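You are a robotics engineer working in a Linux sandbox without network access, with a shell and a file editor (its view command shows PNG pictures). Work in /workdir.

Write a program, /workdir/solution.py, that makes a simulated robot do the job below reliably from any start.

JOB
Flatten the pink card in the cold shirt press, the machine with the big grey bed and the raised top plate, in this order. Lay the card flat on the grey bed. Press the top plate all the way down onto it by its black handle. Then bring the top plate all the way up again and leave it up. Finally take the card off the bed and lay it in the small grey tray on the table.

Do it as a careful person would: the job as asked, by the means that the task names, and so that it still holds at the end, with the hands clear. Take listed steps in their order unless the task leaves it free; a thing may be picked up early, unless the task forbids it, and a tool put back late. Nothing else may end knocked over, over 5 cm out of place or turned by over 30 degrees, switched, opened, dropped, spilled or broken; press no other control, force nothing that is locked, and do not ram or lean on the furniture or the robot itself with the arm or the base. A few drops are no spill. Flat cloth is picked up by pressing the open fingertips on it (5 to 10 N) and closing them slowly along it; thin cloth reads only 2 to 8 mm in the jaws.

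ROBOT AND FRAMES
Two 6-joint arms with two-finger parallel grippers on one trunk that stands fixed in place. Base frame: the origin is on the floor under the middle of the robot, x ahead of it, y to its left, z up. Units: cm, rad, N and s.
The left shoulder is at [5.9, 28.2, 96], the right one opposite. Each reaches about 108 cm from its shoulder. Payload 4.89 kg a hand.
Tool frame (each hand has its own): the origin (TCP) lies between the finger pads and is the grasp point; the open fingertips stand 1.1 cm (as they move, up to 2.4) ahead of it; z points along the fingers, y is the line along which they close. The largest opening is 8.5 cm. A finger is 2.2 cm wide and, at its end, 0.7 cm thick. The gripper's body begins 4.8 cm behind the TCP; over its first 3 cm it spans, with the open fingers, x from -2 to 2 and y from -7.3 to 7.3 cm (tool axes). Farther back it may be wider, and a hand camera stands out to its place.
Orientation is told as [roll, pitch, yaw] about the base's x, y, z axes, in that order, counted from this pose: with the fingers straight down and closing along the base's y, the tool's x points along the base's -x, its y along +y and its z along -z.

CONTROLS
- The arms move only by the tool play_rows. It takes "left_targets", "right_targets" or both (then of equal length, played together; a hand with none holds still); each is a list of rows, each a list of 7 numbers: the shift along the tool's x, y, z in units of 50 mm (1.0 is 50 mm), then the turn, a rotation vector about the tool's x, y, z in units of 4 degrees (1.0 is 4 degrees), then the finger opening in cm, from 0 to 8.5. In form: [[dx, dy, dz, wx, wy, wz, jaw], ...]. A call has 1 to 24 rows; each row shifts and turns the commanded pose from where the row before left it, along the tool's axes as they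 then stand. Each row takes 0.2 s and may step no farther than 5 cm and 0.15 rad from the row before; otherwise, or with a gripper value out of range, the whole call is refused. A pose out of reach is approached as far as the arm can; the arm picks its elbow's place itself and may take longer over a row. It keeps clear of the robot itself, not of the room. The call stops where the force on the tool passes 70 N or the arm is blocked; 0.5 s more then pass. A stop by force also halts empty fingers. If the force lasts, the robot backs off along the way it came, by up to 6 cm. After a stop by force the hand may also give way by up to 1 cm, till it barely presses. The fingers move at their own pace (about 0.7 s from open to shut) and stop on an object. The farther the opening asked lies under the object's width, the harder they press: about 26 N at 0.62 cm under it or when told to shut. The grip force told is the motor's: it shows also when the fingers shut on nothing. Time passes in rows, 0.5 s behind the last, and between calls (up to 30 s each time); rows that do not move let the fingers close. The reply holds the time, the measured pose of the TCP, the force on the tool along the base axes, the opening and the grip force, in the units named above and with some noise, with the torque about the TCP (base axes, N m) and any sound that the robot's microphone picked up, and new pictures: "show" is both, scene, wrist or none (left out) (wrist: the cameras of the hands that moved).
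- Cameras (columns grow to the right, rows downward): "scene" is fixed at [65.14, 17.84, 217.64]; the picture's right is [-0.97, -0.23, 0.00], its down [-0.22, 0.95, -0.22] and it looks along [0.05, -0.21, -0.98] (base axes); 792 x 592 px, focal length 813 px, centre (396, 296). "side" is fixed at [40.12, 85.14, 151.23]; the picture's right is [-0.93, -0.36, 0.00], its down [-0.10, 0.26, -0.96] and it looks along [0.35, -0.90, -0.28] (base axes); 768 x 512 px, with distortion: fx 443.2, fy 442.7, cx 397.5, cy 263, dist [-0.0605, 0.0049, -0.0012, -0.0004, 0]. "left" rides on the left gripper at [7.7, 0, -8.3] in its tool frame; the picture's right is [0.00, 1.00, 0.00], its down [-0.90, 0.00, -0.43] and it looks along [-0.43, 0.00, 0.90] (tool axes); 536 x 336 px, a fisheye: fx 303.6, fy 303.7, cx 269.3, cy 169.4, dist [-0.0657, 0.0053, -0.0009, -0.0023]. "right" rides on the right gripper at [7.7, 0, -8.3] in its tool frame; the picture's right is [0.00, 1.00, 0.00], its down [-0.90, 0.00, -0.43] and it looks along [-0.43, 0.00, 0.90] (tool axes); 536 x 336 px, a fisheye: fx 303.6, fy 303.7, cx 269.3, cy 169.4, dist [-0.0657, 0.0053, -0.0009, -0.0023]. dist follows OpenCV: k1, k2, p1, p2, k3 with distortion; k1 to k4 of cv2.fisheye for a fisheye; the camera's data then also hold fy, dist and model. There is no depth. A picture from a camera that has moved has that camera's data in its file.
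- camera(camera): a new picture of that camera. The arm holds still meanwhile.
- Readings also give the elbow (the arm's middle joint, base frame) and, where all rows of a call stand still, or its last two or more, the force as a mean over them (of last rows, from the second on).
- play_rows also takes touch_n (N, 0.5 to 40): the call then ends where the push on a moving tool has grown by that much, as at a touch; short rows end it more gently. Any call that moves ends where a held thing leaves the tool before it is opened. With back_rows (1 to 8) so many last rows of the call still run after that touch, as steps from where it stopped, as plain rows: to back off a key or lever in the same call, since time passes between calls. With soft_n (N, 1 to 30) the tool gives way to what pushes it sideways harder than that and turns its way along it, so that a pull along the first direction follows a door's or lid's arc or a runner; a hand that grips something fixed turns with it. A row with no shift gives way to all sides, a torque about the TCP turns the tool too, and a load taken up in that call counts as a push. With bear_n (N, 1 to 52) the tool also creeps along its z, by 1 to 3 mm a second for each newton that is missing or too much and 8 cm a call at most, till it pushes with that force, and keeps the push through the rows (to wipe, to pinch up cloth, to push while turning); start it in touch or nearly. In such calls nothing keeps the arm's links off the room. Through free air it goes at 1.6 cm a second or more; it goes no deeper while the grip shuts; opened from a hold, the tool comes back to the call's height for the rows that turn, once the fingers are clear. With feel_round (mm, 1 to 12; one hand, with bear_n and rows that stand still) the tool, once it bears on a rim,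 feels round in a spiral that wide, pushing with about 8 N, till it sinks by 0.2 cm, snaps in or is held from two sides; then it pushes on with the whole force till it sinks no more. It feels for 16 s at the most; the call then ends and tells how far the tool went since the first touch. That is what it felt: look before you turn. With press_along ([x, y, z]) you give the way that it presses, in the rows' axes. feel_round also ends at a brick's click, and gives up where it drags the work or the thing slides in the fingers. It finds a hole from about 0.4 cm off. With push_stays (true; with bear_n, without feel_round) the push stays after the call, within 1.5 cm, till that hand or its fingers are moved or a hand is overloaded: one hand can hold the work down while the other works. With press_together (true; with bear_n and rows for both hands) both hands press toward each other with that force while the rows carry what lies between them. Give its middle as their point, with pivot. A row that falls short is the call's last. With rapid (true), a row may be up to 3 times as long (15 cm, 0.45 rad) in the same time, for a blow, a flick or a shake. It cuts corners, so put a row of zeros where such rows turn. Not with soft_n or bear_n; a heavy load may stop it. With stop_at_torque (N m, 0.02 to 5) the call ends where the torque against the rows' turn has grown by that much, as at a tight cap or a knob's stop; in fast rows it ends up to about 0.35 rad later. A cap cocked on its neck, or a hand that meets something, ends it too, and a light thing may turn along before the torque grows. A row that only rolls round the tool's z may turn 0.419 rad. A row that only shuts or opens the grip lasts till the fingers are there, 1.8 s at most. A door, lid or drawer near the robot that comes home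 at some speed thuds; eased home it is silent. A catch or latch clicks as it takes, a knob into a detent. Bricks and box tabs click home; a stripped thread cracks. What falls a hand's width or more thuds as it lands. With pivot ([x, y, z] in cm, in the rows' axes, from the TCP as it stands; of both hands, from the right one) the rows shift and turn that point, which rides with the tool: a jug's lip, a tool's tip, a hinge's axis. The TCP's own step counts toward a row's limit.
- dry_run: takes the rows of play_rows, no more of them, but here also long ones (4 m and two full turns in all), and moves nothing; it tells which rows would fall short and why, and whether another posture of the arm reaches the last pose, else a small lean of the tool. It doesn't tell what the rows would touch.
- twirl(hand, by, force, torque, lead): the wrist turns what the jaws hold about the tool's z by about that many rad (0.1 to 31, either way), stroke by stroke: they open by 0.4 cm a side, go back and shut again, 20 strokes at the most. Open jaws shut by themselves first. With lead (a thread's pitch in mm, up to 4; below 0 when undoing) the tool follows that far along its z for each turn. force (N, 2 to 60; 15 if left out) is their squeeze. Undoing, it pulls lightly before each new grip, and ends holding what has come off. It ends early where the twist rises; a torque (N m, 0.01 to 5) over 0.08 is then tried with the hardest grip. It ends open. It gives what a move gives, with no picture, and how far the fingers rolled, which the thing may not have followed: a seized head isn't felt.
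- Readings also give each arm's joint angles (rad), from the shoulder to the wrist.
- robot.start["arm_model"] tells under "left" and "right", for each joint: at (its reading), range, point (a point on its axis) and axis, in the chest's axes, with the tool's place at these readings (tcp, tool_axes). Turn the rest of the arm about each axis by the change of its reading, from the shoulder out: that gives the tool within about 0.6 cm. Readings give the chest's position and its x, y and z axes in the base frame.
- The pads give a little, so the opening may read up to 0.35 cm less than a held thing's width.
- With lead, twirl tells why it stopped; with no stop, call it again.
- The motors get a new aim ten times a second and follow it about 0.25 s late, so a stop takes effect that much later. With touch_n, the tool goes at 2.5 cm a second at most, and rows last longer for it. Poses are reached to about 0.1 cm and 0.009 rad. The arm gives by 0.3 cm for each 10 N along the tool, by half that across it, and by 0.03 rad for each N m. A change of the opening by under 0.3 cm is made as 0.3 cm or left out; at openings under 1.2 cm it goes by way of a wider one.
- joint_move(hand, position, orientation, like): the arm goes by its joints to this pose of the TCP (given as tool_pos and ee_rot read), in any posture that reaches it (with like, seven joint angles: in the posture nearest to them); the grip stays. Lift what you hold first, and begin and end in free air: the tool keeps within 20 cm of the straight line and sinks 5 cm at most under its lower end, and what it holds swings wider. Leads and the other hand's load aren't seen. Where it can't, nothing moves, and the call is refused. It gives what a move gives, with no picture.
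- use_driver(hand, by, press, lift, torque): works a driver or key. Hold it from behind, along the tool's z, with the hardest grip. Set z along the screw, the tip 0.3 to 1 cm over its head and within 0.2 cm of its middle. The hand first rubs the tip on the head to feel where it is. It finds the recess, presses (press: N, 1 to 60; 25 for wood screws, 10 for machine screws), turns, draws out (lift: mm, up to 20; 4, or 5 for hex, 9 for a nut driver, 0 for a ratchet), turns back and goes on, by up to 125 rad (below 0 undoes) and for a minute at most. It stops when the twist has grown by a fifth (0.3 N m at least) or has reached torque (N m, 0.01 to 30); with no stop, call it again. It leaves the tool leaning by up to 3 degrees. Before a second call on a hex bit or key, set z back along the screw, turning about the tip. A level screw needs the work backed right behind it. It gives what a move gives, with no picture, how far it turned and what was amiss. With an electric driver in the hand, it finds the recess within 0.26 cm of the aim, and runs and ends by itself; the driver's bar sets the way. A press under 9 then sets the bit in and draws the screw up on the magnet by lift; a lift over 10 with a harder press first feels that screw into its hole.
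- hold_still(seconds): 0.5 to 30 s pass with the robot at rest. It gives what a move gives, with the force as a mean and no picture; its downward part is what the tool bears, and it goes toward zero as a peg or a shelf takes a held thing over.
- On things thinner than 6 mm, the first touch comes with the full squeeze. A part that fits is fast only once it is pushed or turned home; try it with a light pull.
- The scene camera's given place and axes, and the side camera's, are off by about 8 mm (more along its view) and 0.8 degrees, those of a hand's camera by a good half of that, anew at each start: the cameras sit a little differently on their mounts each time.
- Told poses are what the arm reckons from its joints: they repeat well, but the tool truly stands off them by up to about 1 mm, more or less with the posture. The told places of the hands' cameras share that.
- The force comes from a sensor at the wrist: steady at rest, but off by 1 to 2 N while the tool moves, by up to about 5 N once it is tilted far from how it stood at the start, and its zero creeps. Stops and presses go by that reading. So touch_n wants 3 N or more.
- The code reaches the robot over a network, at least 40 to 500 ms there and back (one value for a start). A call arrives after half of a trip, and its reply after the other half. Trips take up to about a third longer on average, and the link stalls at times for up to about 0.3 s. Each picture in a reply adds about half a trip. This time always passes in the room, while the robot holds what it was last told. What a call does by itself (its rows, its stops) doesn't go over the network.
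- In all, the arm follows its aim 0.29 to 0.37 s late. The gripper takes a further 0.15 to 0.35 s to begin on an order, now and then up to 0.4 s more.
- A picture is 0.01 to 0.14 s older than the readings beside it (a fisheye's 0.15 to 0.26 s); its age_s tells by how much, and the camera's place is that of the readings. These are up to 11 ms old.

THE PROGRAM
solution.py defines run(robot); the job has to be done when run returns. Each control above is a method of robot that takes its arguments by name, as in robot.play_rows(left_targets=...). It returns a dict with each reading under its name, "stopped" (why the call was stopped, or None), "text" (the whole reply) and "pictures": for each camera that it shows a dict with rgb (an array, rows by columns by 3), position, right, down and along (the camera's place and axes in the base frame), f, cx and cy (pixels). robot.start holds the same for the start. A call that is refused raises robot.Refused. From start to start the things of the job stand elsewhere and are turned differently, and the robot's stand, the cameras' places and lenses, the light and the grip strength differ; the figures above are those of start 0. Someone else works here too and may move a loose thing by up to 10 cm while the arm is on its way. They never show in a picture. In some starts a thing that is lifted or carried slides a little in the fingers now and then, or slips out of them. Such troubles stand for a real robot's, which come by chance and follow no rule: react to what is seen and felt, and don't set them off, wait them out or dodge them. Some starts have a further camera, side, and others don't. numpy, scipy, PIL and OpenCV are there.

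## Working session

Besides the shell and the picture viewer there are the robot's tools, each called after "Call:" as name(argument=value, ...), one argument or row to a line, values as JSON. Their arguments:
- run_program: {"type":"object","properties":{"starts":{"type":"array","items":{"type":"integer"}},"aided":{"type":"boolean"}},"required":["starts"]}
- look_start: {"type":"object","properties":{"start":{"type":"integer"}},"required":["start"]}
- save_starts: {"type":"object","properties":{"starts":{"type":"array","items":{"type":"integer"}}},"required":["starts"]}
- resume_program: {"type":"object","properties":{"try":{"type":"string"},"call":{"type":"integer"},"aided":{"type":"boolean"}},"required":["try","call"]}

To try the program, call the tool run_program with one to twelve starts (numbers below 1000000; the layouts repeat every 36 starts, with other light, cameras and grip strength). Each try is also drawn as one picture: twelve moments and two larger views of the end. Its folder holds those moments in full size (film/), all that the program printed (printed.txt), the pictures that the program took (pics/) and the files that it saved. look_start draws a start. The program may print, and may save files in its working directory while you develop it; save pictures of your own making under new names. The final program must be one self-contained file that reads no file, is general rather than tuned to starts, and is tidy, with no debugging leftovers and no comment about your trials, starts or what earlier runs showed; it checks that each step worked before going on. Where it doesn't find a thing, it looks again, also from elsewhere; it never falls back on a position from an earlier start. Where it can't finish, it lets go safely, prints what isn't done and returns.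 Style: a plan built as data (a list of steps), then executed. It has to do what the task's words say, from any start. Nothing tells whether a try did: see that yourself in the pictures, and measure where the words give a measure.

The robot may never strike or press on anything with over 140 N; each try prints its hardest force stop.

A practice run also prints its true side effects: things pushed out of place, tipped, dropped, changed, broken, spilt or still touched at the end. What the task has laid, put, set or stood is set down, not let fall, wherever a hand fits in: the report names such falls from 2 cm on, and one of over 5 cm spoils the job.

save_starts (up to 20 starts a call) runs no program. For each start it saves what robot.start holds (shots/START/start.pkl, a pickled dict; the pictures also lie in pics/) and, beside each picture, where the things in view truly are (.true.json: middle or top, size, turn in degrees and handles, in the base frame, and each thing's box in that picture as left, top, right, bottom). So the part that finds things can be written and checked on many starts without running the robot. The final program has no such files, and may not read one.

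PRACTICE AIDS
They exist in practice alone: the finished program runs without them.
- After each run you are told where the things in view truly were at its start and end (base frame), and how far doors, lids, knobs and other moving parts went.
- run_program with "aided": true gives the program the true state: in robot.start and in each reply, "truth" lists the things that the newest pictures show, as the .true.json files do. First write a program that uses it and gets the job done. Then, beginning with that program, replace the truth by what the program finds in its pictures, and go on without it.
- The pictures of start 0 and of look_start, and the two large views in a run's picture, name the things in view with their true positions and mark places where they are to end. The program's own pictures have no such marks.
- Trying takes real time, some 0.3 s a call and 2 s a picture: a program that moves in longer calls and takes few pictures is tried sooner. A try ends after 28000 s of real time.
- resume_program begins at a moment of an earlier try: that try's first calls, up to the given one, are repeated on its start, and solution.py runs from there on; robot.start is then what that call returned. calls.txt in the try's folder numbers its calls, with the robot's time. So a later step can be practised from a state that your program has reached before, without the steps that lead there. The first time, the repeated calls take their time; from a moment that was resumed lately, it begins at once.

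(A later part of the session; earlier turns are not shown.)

View /workdir/dev/m3.png

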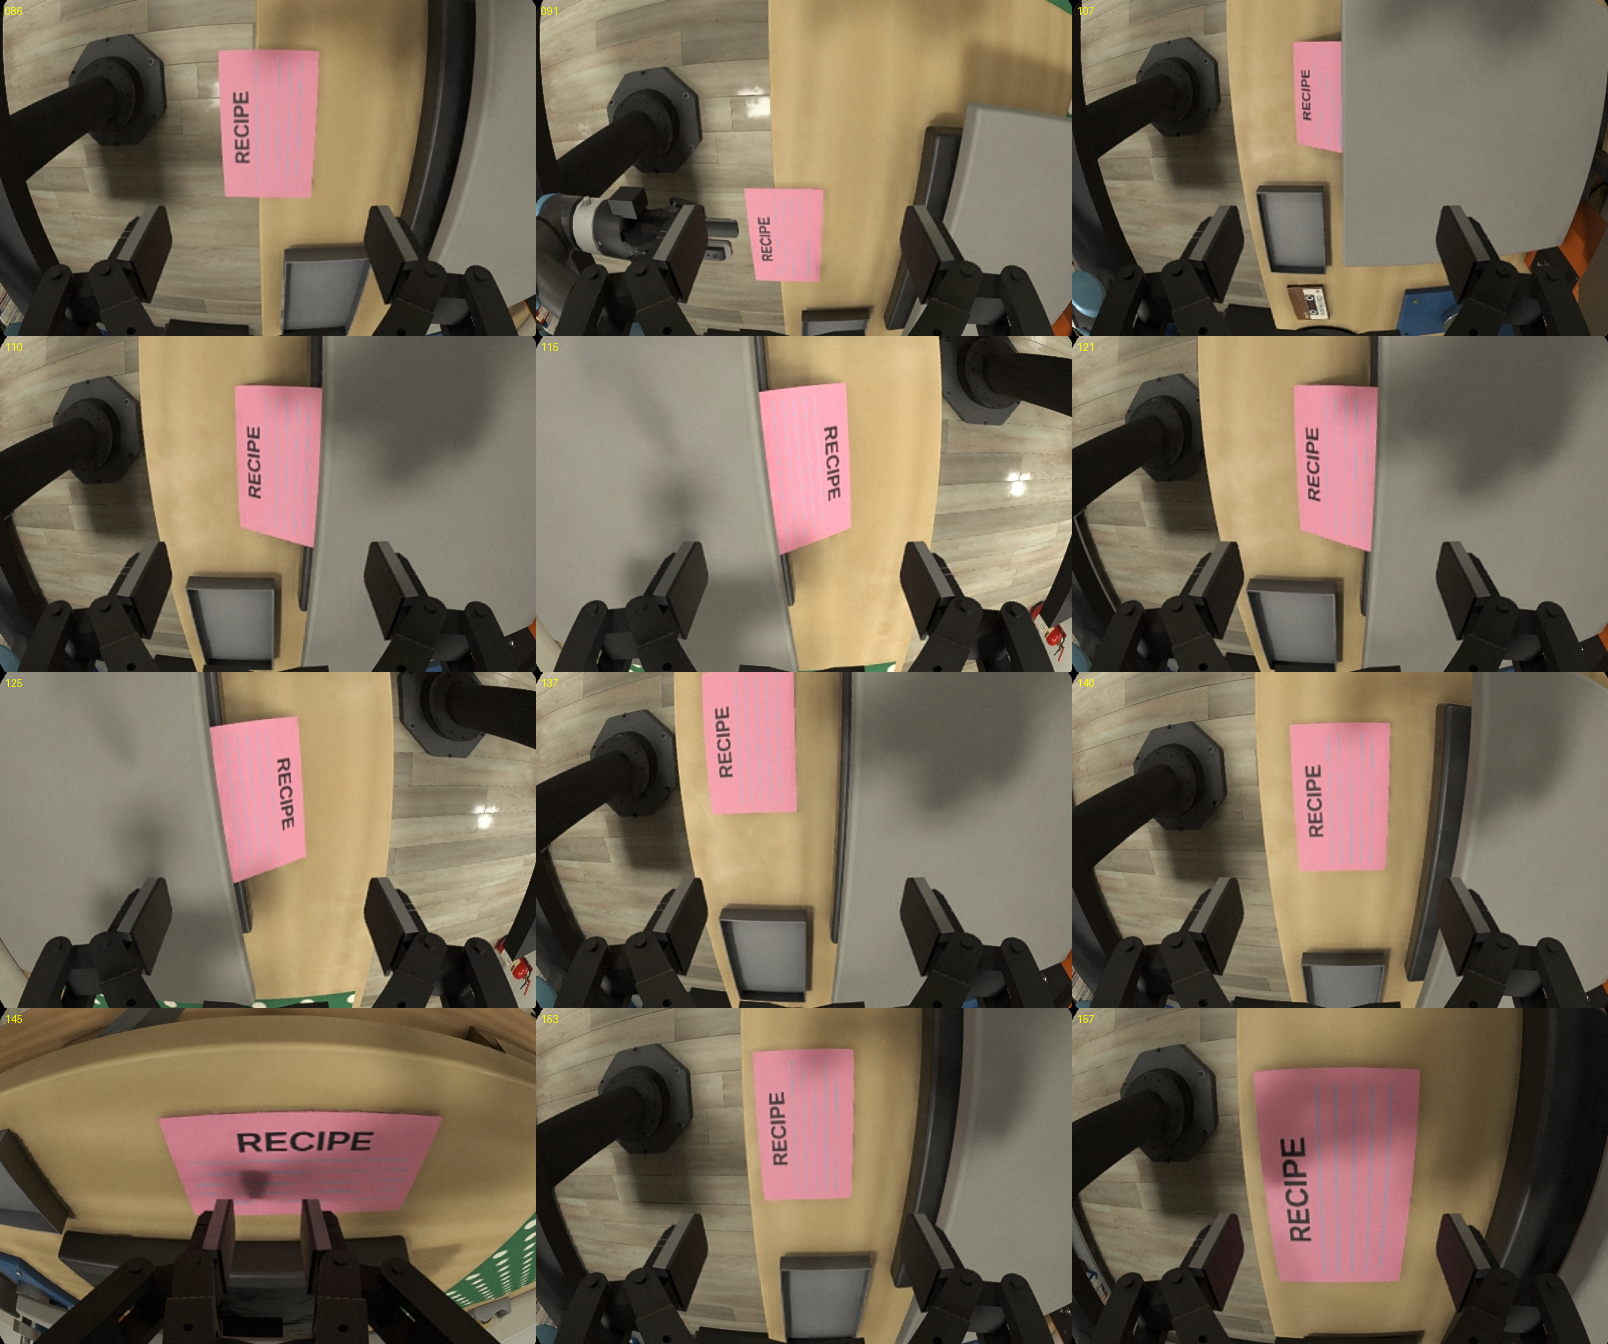

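View /workdir/dev/m4.png

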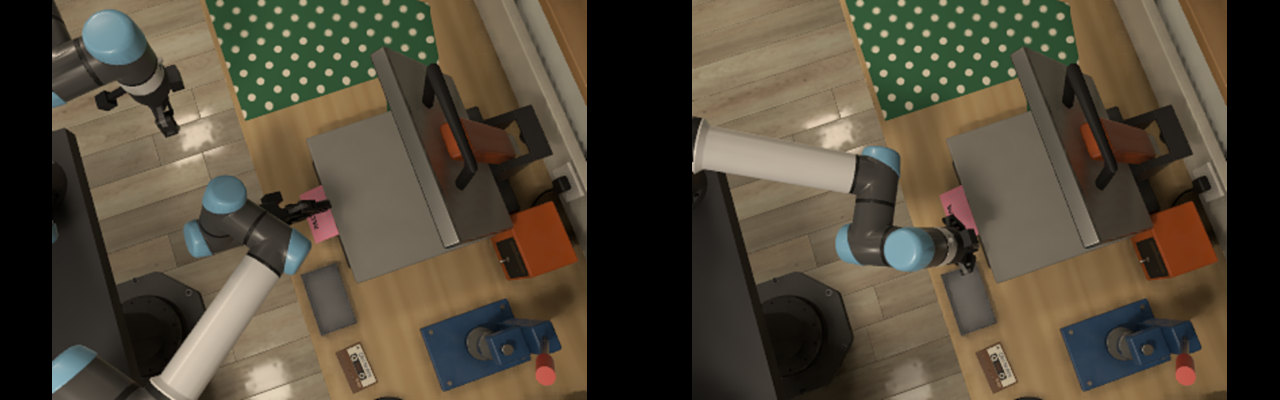

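Call:
run_program(
  starts=[90000,90001,90002,90003,90004,90005,90006,90007,90008,90009,90010,90011],
  aided=false,
)

```text
start 90000: the program ran to its end; ended at 309 s after 141 calls; force stops 0; side effects: none; picture: runs/024_start90000/film.png
truly, at the start (base frame, cm): tape log card middle [62.2, 7.9, 86.1], turned -89.0 degrees; shirt press bed top [87.0, 4.0, 95.0], turned -90.0 degrees; shirt press platen middle [95.1, 4.0, 117.4], turned to 55.0 degrees (shut 0.0, open 55.0); blank badge tray top [63.0, -15.0, 86.3], turned -90.0 degrees; old notes cassette middle [64.0, -32.0, 86.4], turned -85.0 degrees; blank badge tray middle [63.0, -15.0, 87.0], turned -90.0 degrees; badge press lever middle [92.5, -36.0, 126.8], turned to -0.0 degrees (shut 0.0, open 60.0); scrap tape reel middle [66.0, -49.0, 86.5], turned 15.0 degrees
truly, at the end (base frame, cm): tape log card middle [63.2, -14.7, 86.4], turned -89.0 degrees; shirt press bed top [87.0, 4.0, 95.0], turned -90.0 degrees; shirt press platen middle [95.1, 4.0, 117.4], turned to 55.0 degrees (shut 0.0, open 55.0); blank badge tray top [63.0, -15.0, 86.3], turned -90.0 degrees; old notes cassette middle [64.0, -32.0, 86.4], turned -85.0 degrees; scrap tape reel middle [66.0, -49.0, 86.5], turned 15.0 degrees; blank badge tray middle [63.0, -15.0, 87.0], turned -90.0 degrees; bulk eraser switch middle [76.0, -59.0, 90.3], turned to -0.0 degrees (shut 0.0, open 50.0)
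truly, parts that move: shirt press platen turns from 0 (shut) to 55 (open) degrees: 55 at the start, 0.2 to 55 on the way, 55 at the end; badge press lever turns from 0 (shut) to 60 (open) degrees: -0 at the start, -0 to -0 on the way, -0 at the end; bulk eraser switch turns from 0 (shut) to 50 (open) degrees: -0 at the start, -0 to -0 on the way, -0 at the end; shirt press switch turns from 0 (shut) to 50 (open) degrees: -0 at the start, -0 to -0 on the way, -0 at the end; badge press ram slides from 0 (shut) to 52 (open) mm: 0 at the start, 0 to 0 on the way, 0 at the end
Done: the card was pressed and lies in the tray.

start 90001: the program ran to its end; ended at 349 s after 153 calls; force stops 0; side effects: none; picture: runs/024_start90001/film.png
truly, at the start (base frame, cm): tape log card middle [64.0, 4.7, 86.1], turned 108.0 degrees; shirt press bed top [87.0, 4.0, 95.0], turned -90.0 degrees; shirt press platen middle [95.1, 4.0, 117.4], turned to 55.0 degrees (shut 0.0, open 55.0); blank badge tray top [63.0, -15.0, 86.3], turned -90.0 degrees; old notes cassette middle [64.0, -32.0, 86.4], turned -85.0 degrees; blank badge tray middle [63.0, -15.0, 87.0], turned -90.0 degrees; badge press lever middle [92.5, -36.0, 126.8], turned to -0.0 degrees (shut 0.0, open 60.0); scrap tape reel middle [66.0, -49.0, 86.5], turned 15.0 degrees
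truly, at the end (base frame, cm): tape log card middle [63.0, -14.9, 86.4], turned 91.0 degrees; shirt press bed top [87.0, 4.0, 95.0], turned -90.0 degrees; shirt press platen middle [95.1, 4.0, 117.4], turned to 55.0 degrees (shut 0.0, open 55.0); blank badge tray top [63.1, -15.0, 86.3], turned -90.0 degrees; old notes cassette middle [64.0, -32.0, 86.4], turned -85.0 degrees; scrap tape reel middle [66.0, -49.0, 86.5], turned 15.0 degrees; blank badge tray middle [63.1, -15.0, 87.0], turned -90.0 degrees; bulk eraser switch middle [76.0, -59.0, 90.3], turned to -0.0 degrees (shut 0.0, open 50.0)
truly, parts that move: shirt press platen turns from 0 (shut) to 55 (open) degrees: 55 at the start, 0.2 to 55 on the way, 55 at the end; badge press lever turns from 0 (shut) to 60 (open) degrees: -0 at the start, -0 to -0 on the way, -0 at the end; bulk eraser switch turns from 0 (shut) to 50 (open) degrees: -0 at the start, -0 to -0 on the way, -0 at the end; shirt press switch turns from 0 (shut) to 50 (open) degrees: -0 at the start, -0 to -0 on the way, -0 at the end; badge press ram slides from 0 (shut) to 52 (open) mm: 0 at the start, 0 to 0 on the way, 0 at the end
Done: the card was pressed and lies in the tray.

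start 90002: the program ran to its end; ended at 350 s after 176 calls; force stops 0; side effects: none; picture: runs/024_start90002/film.png
truly, at the start (base frame, cm): tape log card middle [62.5, 8.1, 86.1], turned -10.0 degrees; shirt press bed top [87.0, -1.0, 95.0], turned -90.0 degrees; shirt press platen middle [95.1, -1.0, 117.4], turned to 55.0 degrees (shut 0.0, open 55.0); blank badge tray top [63.0, -20.0, 86.3], turned -90.0 degrees; blank badge tray middle [63.0, -20.0, 87.0], turned -90.0 degrees; old notes cassette middle [64.0, -37.0, 86.4], turned -85.0 degrees; badge press lever middle [92.5, -41.0, 126.8], turned to -0.0 degrees (shut 0.0, open 60.0)
truly, at the end (base frame, cm): tape log card middle [63.1, -19.9, 86.4], turned -90.0 degrees; shirt press bed top [87.0, -1.0, 95.0], turned -90.0 degrees; shirt press platen middle [95.1, -1.0, 117.4], turned to 55.0 degrees (shut 0.0, open 55.0); blank badge tray top [63.1, -20.0, 86.3], turned -90.0 degrees; old notes cassette middle [64.0, -37.0, 86.4], turned -85.0 degrees; blank badge tray middle [63.1, -20.0, 87.0], turned -90.0 degrees; scrap tape reel middle [66.0, -54.0, 86.5], turned 15.0 degrees
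truly, parts that move: shirt press platen turns from 0 (shut) to 55 (open) degrees: 55 at the start, 0.2 to 55 on the way, 55 at the end; badge press lever turns from 0 (shut) to 60 (open) degrees: -0 at the start, -0 to -0 on the way, -0 at the end; badge press ram slides from 0 (shut) to 52 (open) mm: 0 at the start, 0 to 0 on the way, 0 at the end; shirt press switch turns from 0 (shut) to 50 (open) degrees: -0 at the start, -0 to -0 on the way, -0 at the end
Done: the card was pressed and lies in the tray.

start 90003: the program ran to its end; ended at 341 s after 155 calls; force stops 0; side effects: none; picture: runs/024_start90003/film.png
truly, at the start (base frame, cm): tape log card middle [61.2, 15.2, 86.1], turned -59.0 degrees; shirt press bed top [87.0, 9.0, 95.0], turned -90.0 degrees; shirt press platen middle [95.1, 9.0, 117.4], turned to 55.0 degrees (shut 0.0, open 55.0); blank badge tray top [63.0, -10.0, 86.3], turned -90.0 degrees; old notes cassette middle [64.0, -27.0, 86.4], turned -85.0 degrees; badge press lever middle [92.5, -31.0, 126.8], turned to -0.0 degrees (shut 0.0, open 60.0); scrap tape reel middle [66.0, -44.0, 86.5], turned 15.0 degrees; blank badge tray middle [63.0, -10.0, 87.0], turned -90.0 degrees
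truly, at the end (base frame, cm): tape log card middle [63.1, -9.9, 86.4], turned -91.0 degrees; shirt press bed top [87.0, 9.0, 95.0], turned -90.0 degrees; shirt press platen middle [95.1, 9.0, 117.4], turned to 55.0 degrees (shut 0.0, open 55.0); blank badge tray top [63.1, -10.0, 86.3], turned -90.0 degrees; old notes cassette middle [64.0, -27.0, 86.4], turned -85.0 degrees; scrap tape reel middle [66.0, -44.0, 86.5], turned 15.0 degrees; blank badge tray middle [63.1, -10.0, 87.0], turned -90.0 degrees; bulk eraser switch middle [76.0, -54.0, 90.3], turned to -0.0 degrees (shut 0.0, open 50.0); sticky tape reel middle [66.2, -64.0, 86.5], turned 25.0 degrees
truly, parts that move: shirt press platen turns from 0 (shut) to 55 (open) degrees: 55 at the start, 0.2 to 55 on the way, 55 at the end; badge press lever turns from 0 (shut) to 60 (open) degrees: -0 at the start, -0 to -0 on the way, -0 at the end; bulk eraser switch turns from 0 (shut) to 50 (open) degrees: -0 at the start, -0 to -0 on the way, -0 at the end; badge press ram slides from 0 (shut) to 52 (open) mm: 0 at the start, 0 to 0 on the way, 0 at the end; shirt press switch turns from 0 (shut) to 50 (open) degrees: -0 at the start, -0 to -0 on the way, -0 at the end
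Done: the card was pressed and lies in the tray.

start 90004: the program ran to its end; ended at 373 s after 156 calls; force stops 0; side effects: none; picture: runs/024_start90004/film.png
truly, at the start (base frame, cm): tape log card middle [64.5, 8.4, 86.1], turned 79.0 degrees; shirt press bed top [87.0, 4.0, 95.0], turned -90.0 degrees; shirt press platen middle [95.1, 4.0, 117.4], turned to 55.0 degrees (shut 0.0, open 55.0); blank badge tray top [63.0, -15.0, 86.3], turned -90.0 degrees; old notes cassette middle [64.0, -32.0, 86.4], turned -85.0 degrees; blank badge tray middle [63.0, -15.0, 87.0], turned -90.0 degrees; badge press lever middle [92.5, -36.0, 126.8], turned to -0.0 degrees (shut 0.0, open 60.0); scrap tape reel middle [66.0, -49.0, 86.5], turned 15.0 degrees
truly, at the end (base frame, cm): tape log card middle [63.1, -14.9, 86.4], turned 90.0 degrees; shirt press bed top [87.0, 4.0, 95.0], turned -90.0 degrees; shirt press platen middle [95.1, 4.0, 117.4], turned to 55.0 degrees (shut 0.0, open 55.0); blank badge tray top [63.0, -15.0, 86.3], turned -90.0 degrees; old notes cassette middle [64.0, -32.0, 86.4], turned -85.0 degrees; scrap tape reel middle [66.0, -49.0, 86.5], turned 15.0 degrees; blank badge tray middle [63.0, -15.0, 87.0], turned -90.0 degrees; bulk eraser switch middle [76.0, -59.0, 90.3], turned to -0.0 degrees (shut 0.0, open 50.0)
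truly, parts that move: shirt press platen turns from 0 (shut) to 55 (open) degrees: 55 at the start, 0.2 to 55 on the way, 55 at the end; badge press lever turns from 0 (shut) to 60 (open) degrees: -0 at the start, -0 to -0 on the way, -0 at the end; bulk eraser switch turns from 0 (shut) to 50 (open) degrees: -0 at the start, -0 to -0 on the way, -0 at the end; shirt press switch turns from 0 (shut) to 50 (open) degrees: -0 at the start, -0 to -0 on the way, -0 at the end; badge press ram slides from 0 (shut) to 52 (open) mm: 0 at the start, 0 to 0 on the way, 0 at the end
Done: the card was pressed and lies in the tray.

start 90005: the program ran to its end; ended at 386 s after 192 calls; force stops 1, the hardest at 70 N; side effects: none; picture: runs/024_start90005/film.png
truly, at the start (base frame, cm): tape log card middle [61.2, 15.5, 86.1], turned 133.0 degrees; shirt press bed top [87.0, 9.0, 95.0], turned -90.0 degrees; shirt press platen middle [95.1, 9.0, 117.4], turned to 55.0 degrees (shut 0.0, open 55.0); blank badge tray top [63.0, -10.0, 86.3], turned -90.0 degrees; old notes cassette middle [64.0, -27.0, 86.4], turned -85.0 degrees; badge press lever middle [92.5, -31.0, 126.8], turned to -0.0 degrees (shut 0.0, open 60.0); scrap tape reel middle [66.0, -44.0, 86.5], turned 15.0 degrees; blank badge tray middle [63.0, -10.0, 87.0], turned -90.0 degrees
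truly, at the end (base frame, cm): tape log card middle [62.9, -10.0, 86.4], turned 91.0 degrees; shirt press bed top [87.0, 9.0, 95.0], turned -90.0 degrees; shirt press platen middle [95.1, 9.0, 117.4], turned to 55.0 degrees (shut 0.0, open 55.0); blank badge tray top [63.0, -10.0, 86.3], turned -90.0 degrees; old notes cassette middle [64.0, -27.0, 86.4], turned -85.0 degrees; scrap tape reel middle [66.0, -44.0, 86.5], turned 15.0 degrees; blank badge tray middle [63.0, -10.0, 87.0], turned -90.0 degrees; bulk eraser switch middle [76.0, -54.0, 90.3], turned to -0.0 degrees (shut 0.0, open 50.0); sticky tape reel middle [66.2, -64.0, 86.5], turned 25.0 degrees
truly, parts that move: shirt press platen turns from 0 (shut) to 55 (open) degrees: 55 at the start, 0.2 to 55 on the way, 55 at the end; badge press lever turns from 0 (shut) to 60 (open) degrees: -0 at the start, -0 to -0 on the way, -0 at the end; bulk eraser switch turns from 0 (shut) to 50 (open) degrees: -0 at the start, -0 to -0 on the way, -0 at the end; badge press ram slides from 0 (shut) to 52 (open) mm: 0 at the start, 0 to 0 on the way, 0 at the end; shirt press switch turns from 0 (shut) to 50 (open) degrees: -0 at the start, -0 to -0 on the way, -0 at the end
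Setback in slide_to_edge: stopped in row 2 (left hand): the force on the tool passed its limit at 70 N (the readings are from after the stop); the commanded pose is now the measured one
Setback in check_on_bed: the card does not lie flat on the bed
Done: the card was pressed and lies in the tray.

start 90006: the program ran to its end; ended at 355 s after 174 calls; force stops 0; side effects: none; picture: runs/024_start90006/film.png
truly, at the start (base frame, cm): tape log card middle [61.2, 10.7, 86.1], turned 172.0 degrees; shirt press bed top [87.0, 4.0, 95.0], turned -90.0 degrees; shirt press platen middle [95.1, 4.0, 117.4], turned to 55.0 degrees (shut 0.0, open 55.0); blank badge tray top [63.0, -15.0, 86.3], turned -90.0 degrees; old notes cassette middle [64.0, -32.0, 86.4], turned -85.0 degrees; blank badge tray middle [63.0, -15.0, 87.0], turned -90.0 degrees; badge press lever middle [92.5, -36.0, 126.8], turned to -0.0 degrees (shut 0.0, open 60.0); scrap tape reel middle [66.0, -49.0, 86.5], turned 15.0 degrees
truly, at the end (base frame, cm): tape log card middle [62.9, -14.8, 86.4], turned 91.0 degrees; shirt press bed top [87.0, 4.0, 95.0], turned -90.0 degrees; shirt press platen middle [95.1, 4.0, 117.4], turned to 55.0 degrees (shut 0.0, open 55.0); blank badge tray top [63.1, -15.0, 86.3], turned -90.0 degrees; old notes cassette middle [64.0, -32.0, 86.4], turned -85.0 degrees; scrap tape reel middle [66.0, -49.0, 86.5], turned 15.0 degrees; blank badge tray middle [63.1, -15.0, 87.0], turned -90.0 degrees
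truly, parts that move: shirt press platen turns from 0 (shut) to 55 (open) degrees: 55 at the start, 0.2 to 55 on the way, 55 at the end; badge press lever turns from 0 (shut) to 60 (open) degrees: -0 at the start, -0 to -0 on the way, -0 at the end; bulk eraser switch turns from 0 (shut) to 50 (open) degrees: -0 at the start, -0 to -0 on the way, -0 at the end; badge press ram slides from 0 (shut) to 52 (open) mm: 0 at the start, 0 to 0 on the way, 0 at the end; shirt press switch turns from 0 (shut) to 50 (open) degrees: -0 at the start, -0 to -0 on the way, -0 at the end
Done: the card was pressed and lies in the tray.

start 90007: the program ran to its end; ended at 357 s after 155 calls; force stops 0; side effects: none; picture: runs/024_start90007/film.png
truly, at the start (base frame, cm): tape log card middle [61.6, 5.9, 86.1], turned -20.0 degrees; shirt press bed top [87.0, -1.0, 95.0], turned -90.0 degrees; shirt press platen middle [95.1, -1.0, 117.4], turned to 55.0 degrees (shut 0.0, open 55.0); blank badge tray top [63.0, -20.0, 86.3], turned -90.0 degrees; blank badge tray middle [63.0, -20.0, 87.0], turned -90.0 degrees; old notes cassette middle [64.0, -37.0, 86.4], turned -85.0 degrees; badge press lever middle [92.5, -41.0, 126.8], turned to -0.0 degrees (shut 0.0, open 60.0)
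truly, at the end (base frame, cm): tape log card middle [62.5, -19.7, 86.4], turned -89.0 degrees; shirt press bed top [87.0, -1.0, 95.0], turned -90.0 degrees; shirt press platen middle [95.1, -1.0, 117.4], turned to 55.0 degrees (shut 0.0, open 55.0); blank badge tray top [62.4, -20.0, 86.3], turned -90.0 degrees; old notes cassette middle [64.0, -37.0, 86.4], turned -85.0 degrees; blank badge tray middle [62.4, -20.0, 87.0], turned -90.0 degrees; scrap tape reel middle [66.0, -54.0, 86.5], turned 15.0 degrees
truly, parts that move: shirt press platen turns from 0 (shut) to 55 (open) degrees: 55 at the start, 0.2 to 55 on the way, 55 at the end; badge press lever turns from 0 (shut) to 60 (open) degrees: -0 at the start, -0 to -0 on the way, -0 at the end; shirt press switch turns from 0 (shut) to 50 (open) degrees: -0 at the start, -0 to -0 on the way, -0 at the end; badge press ram slides from 0 (shut) to 52 (open) mm: 0 at the start, 0 to 0 on the way, 0 at the end
Done: the card was pressed and lies in the tray.

start 90008: the program ran to its end; ended at 503 s after 240 calls; force stops 0; side effects: none; picture: runs/024_start90008/film.png
truly, at the start (base frame, cm): tape log card middle [62.0, 17.5, 86.1], turned 5.0 degrees; shirt press bed top [87.0, 9.0, 95.0], turned -90.0 degrees; shirt press platen middle [95.1, 9.0, 117.4], turned to 55.0 degrees (shut 0.0, open 55.0); blank badge tray top [63.0, -10.0, 86.3], turned -90.0 degrees; old notes cassette middle [64.0, -27.0, 86.4], turned -85.0 degrees; badge press lever middle [92.5, -31.0, 126.8], turned to -0.0 degrees (shut 0.0, open 60.0); scrap tape reel middle [66.0, -44.0, 86.5], turned 15.0 degrees; blank badge tray middle [63.0, -10.0, 87.0], turned -90.0 degrees
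truly, at the end (base frame, cm): tape log card middle [71.2, 9.2, 95.1], turned 90.0 degrees; shirt press bed top [87.0, 9.0, 95.0], turned -90.0 degrees; shirt press platen middle [95.1, 9.0, 117.4], turned to 55.0 degrees (shut 0.0, open 55.0); blank badge tray top [63.0, -10.0, 86.3], turned -90.0 degrees; old notes cassette middle [64.0, -27.0, 86.4], turned -85.0 degrees; scrap tape reel middle [66.0, -44.0, 86.5], turned 15.0 degrees; blank badge tray middle [63.0, -10.0, 87.0], turned -90.0 degrees; bulk eraser switch middle [76.0, -54.0, 90.3], turned to -0.0 degrees (shut 0.0, open 50.0); sticky tape reel middle [66.2, -64.0, 86.5], turned 25.0 degrees
truly, parts that move: shirt press platen turns from 0 (shut) to 55 (open) degrees: 55 at the start, 0.2 to 55 on the way, 55 at the end; badge press lever turns from 0 (shut) to 60 (open) degrees: -0 at the start, -0 to -0 on the way, -0 at the end; bulk eraser switch turns from 0 (shut) to 50 (open) degrees: -0 at the start, -0 to -0 on the way, -0 at the end; shirt press switch turns from 0 (shut) to 50 (open) degrees: -0 at the start, -0 to -0 on the way, -0 at the end; badge press ram slides from 0 (shut) to 52 (open) mm: 0 at the start, 0 to 0 on the way, 0 at the end
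Setback in ready_right: it found no way there; nothing moved
Setback in check_scene: not everything was found
Setback in grip_card: stopped in row 7 (right hand): the arm was blocked (forearm on something outside); the commanded pose is now the measured one
Setback in check_in_tray: the card does not lie flat in the tray
Setback in grip_card: stopped in row 7 (right hand): the arm was blocked (forearm on something outside); the commanded pose is now the measured one
Setback in check_in_tray: the card does not lie flat in the tray
Setback in grip_card: stopped in row 7 (right hand): the arm was blocked (forearm on something outside); the commanded pose is now the measured one
Setback in check_in_tray: the card does not lie flat in the tray
Setback in grip_card: stopped in row 7 (right hand): the arm was blocked (forearm on something outside); the commanded pose is now the measured one
Setback in check_in_tray: the card does not lie flat in the tray
Not done: lay the card in the tray; move the hands clear.

start 90009: the program ran to its end; ended at 378 s after 156 calls; force stops 0; side effects: none; picture: runs/024_start90009/film.png
truly, at the start (base frame, cm): tape log card middle [63.0, 16.2, 86.1], turned -126.0 degrees; shirt press bed top [87.0, 9.0, 95.0], turned -90.0 degrees; shirt press platen middle [95.1, 9.0, 117.4], turned to 55.0 degrees (shut 0.0, open 55.0); blank badge tray top [63.0, -10.0, 86.3], turned -90.0 degrees; old notes cassette middle [64.0, -27.0, 86.4], turned -85.0 degrees; badge press lever middle [92.5, -31.0, 126.8], turned to -0.0 degrees (shut 0.0, open 60.0); scrap tape reel middle [66.0, -44.0, 86.5], turned 15.0 degrees; blank badge tray middle [63.0, -10.0, 87.0], turned -90.0 degrees
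truly, at the end (base frame, cm): tape log card middle [63.0, -10.0, 86.4], turned -89.0 degrees; shirt press bed top [87.0, 9.0, 95.0], turned -90.0 degrees; shirt press platen middle [95.1, 9.0, 117.4], turned to 55.0 degrees (shut 0.0, open 55.0); blank badge tray top [63.0, -10.0, 86.3], turned -90.0 degrees; old notes cassette middle [64.0, -27.0, 86.4], turned -85.0 degrees; scrap tape reel middle [66.0, -44.0, 86.5], turned 15.0 degrees; blank badge tray middle [63.0, -10.0, 87.0], turned -90.0 degrees; bulk eraser switch middle [76.0, -54.0, 90.3], turned to -0.0 degrees (shut 0.0, open 50.0); sticky tape reel middle [66.2, -64.0, 86.5], turned 25.0 degrees
truly, parts that move: shirt press platen turns from 0 (shut) to 55 (open) degrees: 55 at the start, 0.2 to 55 on the way, 55 at the end; badge press lever turns from 0 (shut) to 60 (open) degrees: -0 at the start, -0 to -0 on the way, -0 at the end; bulk eraser switch turns from 0 (shut) to 50 (open) degrees: -0 at the start, -0 to -0 on the way, -0 at the end; shirt press switch turns from 0 (shut) to 50 (open) degrees: -0 at the start, -0 to -0 on the way, -0 at the end; badge press ram slides from 0 (shut) to 52 (open) mm: 0 at the start, 0 to 0 on the way, 0 at the end
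Done: the card was pressed and lies in the tray.

start 90010: the program ran to its end; ended at 339 s after 153 calls; force stops 0; side effects: none; picture: runs/024_start90010/film.png
truly, at the start (base frame, cm): tape log card middle [63.2, 15.3, 86.1], turned 89.0 degrees; shirt press bed top [87.0, 9.0, 95.0], turned -90.0 degrees; shirt press platen middle [95.1, 9.0, 117.4], turned to 55.0 degrees (shut 0.0, open 55.0); blank badge tray top [63.0, -10.0, 86.3], turned -90.0 degrees; old notes cassette middle [64.0, -27.0, 86.4], turned -85.0 degrees; badge press lever middle [92.5, -31.0, 126.8], turned to -0.0 degrees (shut 0.0, open 60.0); scrap tape reel middle [66.0, -44.0, 86.5], turned 15.0 degrees; blank badge tray middle [63.0, -10.0, 87.0], turned -90.0 degrees
truly, at the end (base frame, cm): tape log card middle [62.9, -9.9, 86.4], turned 89.0 degrees; shirt press bed top [87.0, 9.0, 95.0], turned -90.0 degrees; shirt press platen middle [95.1, 9.0, 117.4], turned to 55.0 degrees (shut 0.0, open 55.0); blank badge tray top [63.1, -10.0, 86.3], turned -90.0 degrees; old notes cassette middle [64.0, -27.0, 86.4], turned -85.0 degrees; scrap tape reel middle [66.0, -44.0, 86.5], turned 15.0 degrees; blank badge tray middle [63.1, -10.0, 87.0], turned -90.0 degrees; bulk eraser switch middle [76.0, -54.0, 90.3], turned to -0.0 degrees (shut 0.0, open 50.0); sticky tape reel middle [66.2, -64.0, 86.5], turned 25.0 degrees
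truly, parts that move: shirt press platen turns from 0 (shut) to 55 (open) degrees: 55 at the start, 0.2 to 55 on the way, 55 at the end; badge press lever turns from 0 (shut) to 60 (open) degrees: -0 at the start, -0 to -0 on the way, -0 at the end; bulk eraser switch turns from 0 (shut) to 50 (open) degrees: -0 at the start, -0 to -0 on the way, -0 at the end; shirt press switch turns from 0 (shut) to 50 (open) degrees: -0 at the start, -0 to -0 on the way, -0 at the end; badge press ram slides from 0 (shut) to 52 (open) mm: 0 at the start, 0 to 0 on the way, 0 at the end
Done: the card was pressed and lies in the tray.

start 90011: the program ran to its end; ended at 341 s after 157 calls; force stops 0; side effects: none; picture: runs/024_start90011/film.png
truly, at the start (base frame, cm): tape log card middle [63.6, 8.1, 86.1], turned -100.0 degrees; shirt press bed top [87.0, 9.0, 95.0], turned -90.0 degrees; shirt press platen middle [95.1, 9.0, 117.4], turned to 55.0 degrees (shut 0.0, open 55.0); blank badge tray top [63.0, -10.0, 86.3], turned -90.0 degrees; old notes cassette middle [64.0, -27.0, 86.4], turned -85.0 degrees; badge press lever middle [92.5, -31.0, 126.8], turned to -0.0 degrees (shut 0.0, open 60.0); scrap tape reel middle [66.0, -44.0, 86.5], turned 15.0 degrees; blank badge tray middle [63.0, -10.0, 87.0], turned -90.0 degrees
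truly, at the end (base frame, cm): tape log card middle [63.1, -9.8, 86.4], turned -90.0 degrees; shirt press bed top [87.0, 9.0, 95.0], turned -90.0 degrees; shirt press platen middle [95.1, 9.0, 117.4], turned to 55.0 degrees (shut 0.0, open 55.0); blank badge tray top [63.1, -10.0, 86.3], turned -90.0 degrees; old notes cassette middle [64.0, -27.0, 86.4], turned -85.0 degrees; scrap tape reel middle [66.0, -44.0, 86.5], turned 15.0 degrees; blank badge tray middle [63.1, -10.0, 87.0], turned -90.0 degrees; bulk eraser switch middle [76.0, -54.0, 90.3], turned to -0.0 degrees (shut 0.0, open 50.0); sticky tape reel middle [66.2, -64.0, 86.5], turned 25.0 degrees
truly, parts that move: shirt press platen turns from 0 (shut) to 55 (open) degrees: 55 at the start, 0.2 to 55 on the way, 55 at the end; badge press lever turns from 0 (shut) to 60 (open) degrees: -0 at the start, -0 to -0 on the way, -0 at the end; bulk eraser switch turns from 0 (shut) to 50 (open) degrees: -0 at the start, -0 to -0 on the way, -0 at the end; shirt press switch turns from 0 (shut) to 50 (open) degrees: -0 at the start, -0 to -0 on the way, -0 at the end; badge press ram slides from 0 (shut) to 52 (open) mm: 0 at the start, 0 to 0 on the way, 0 at the end
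Done: the card was pressed and lies in the tray.
```

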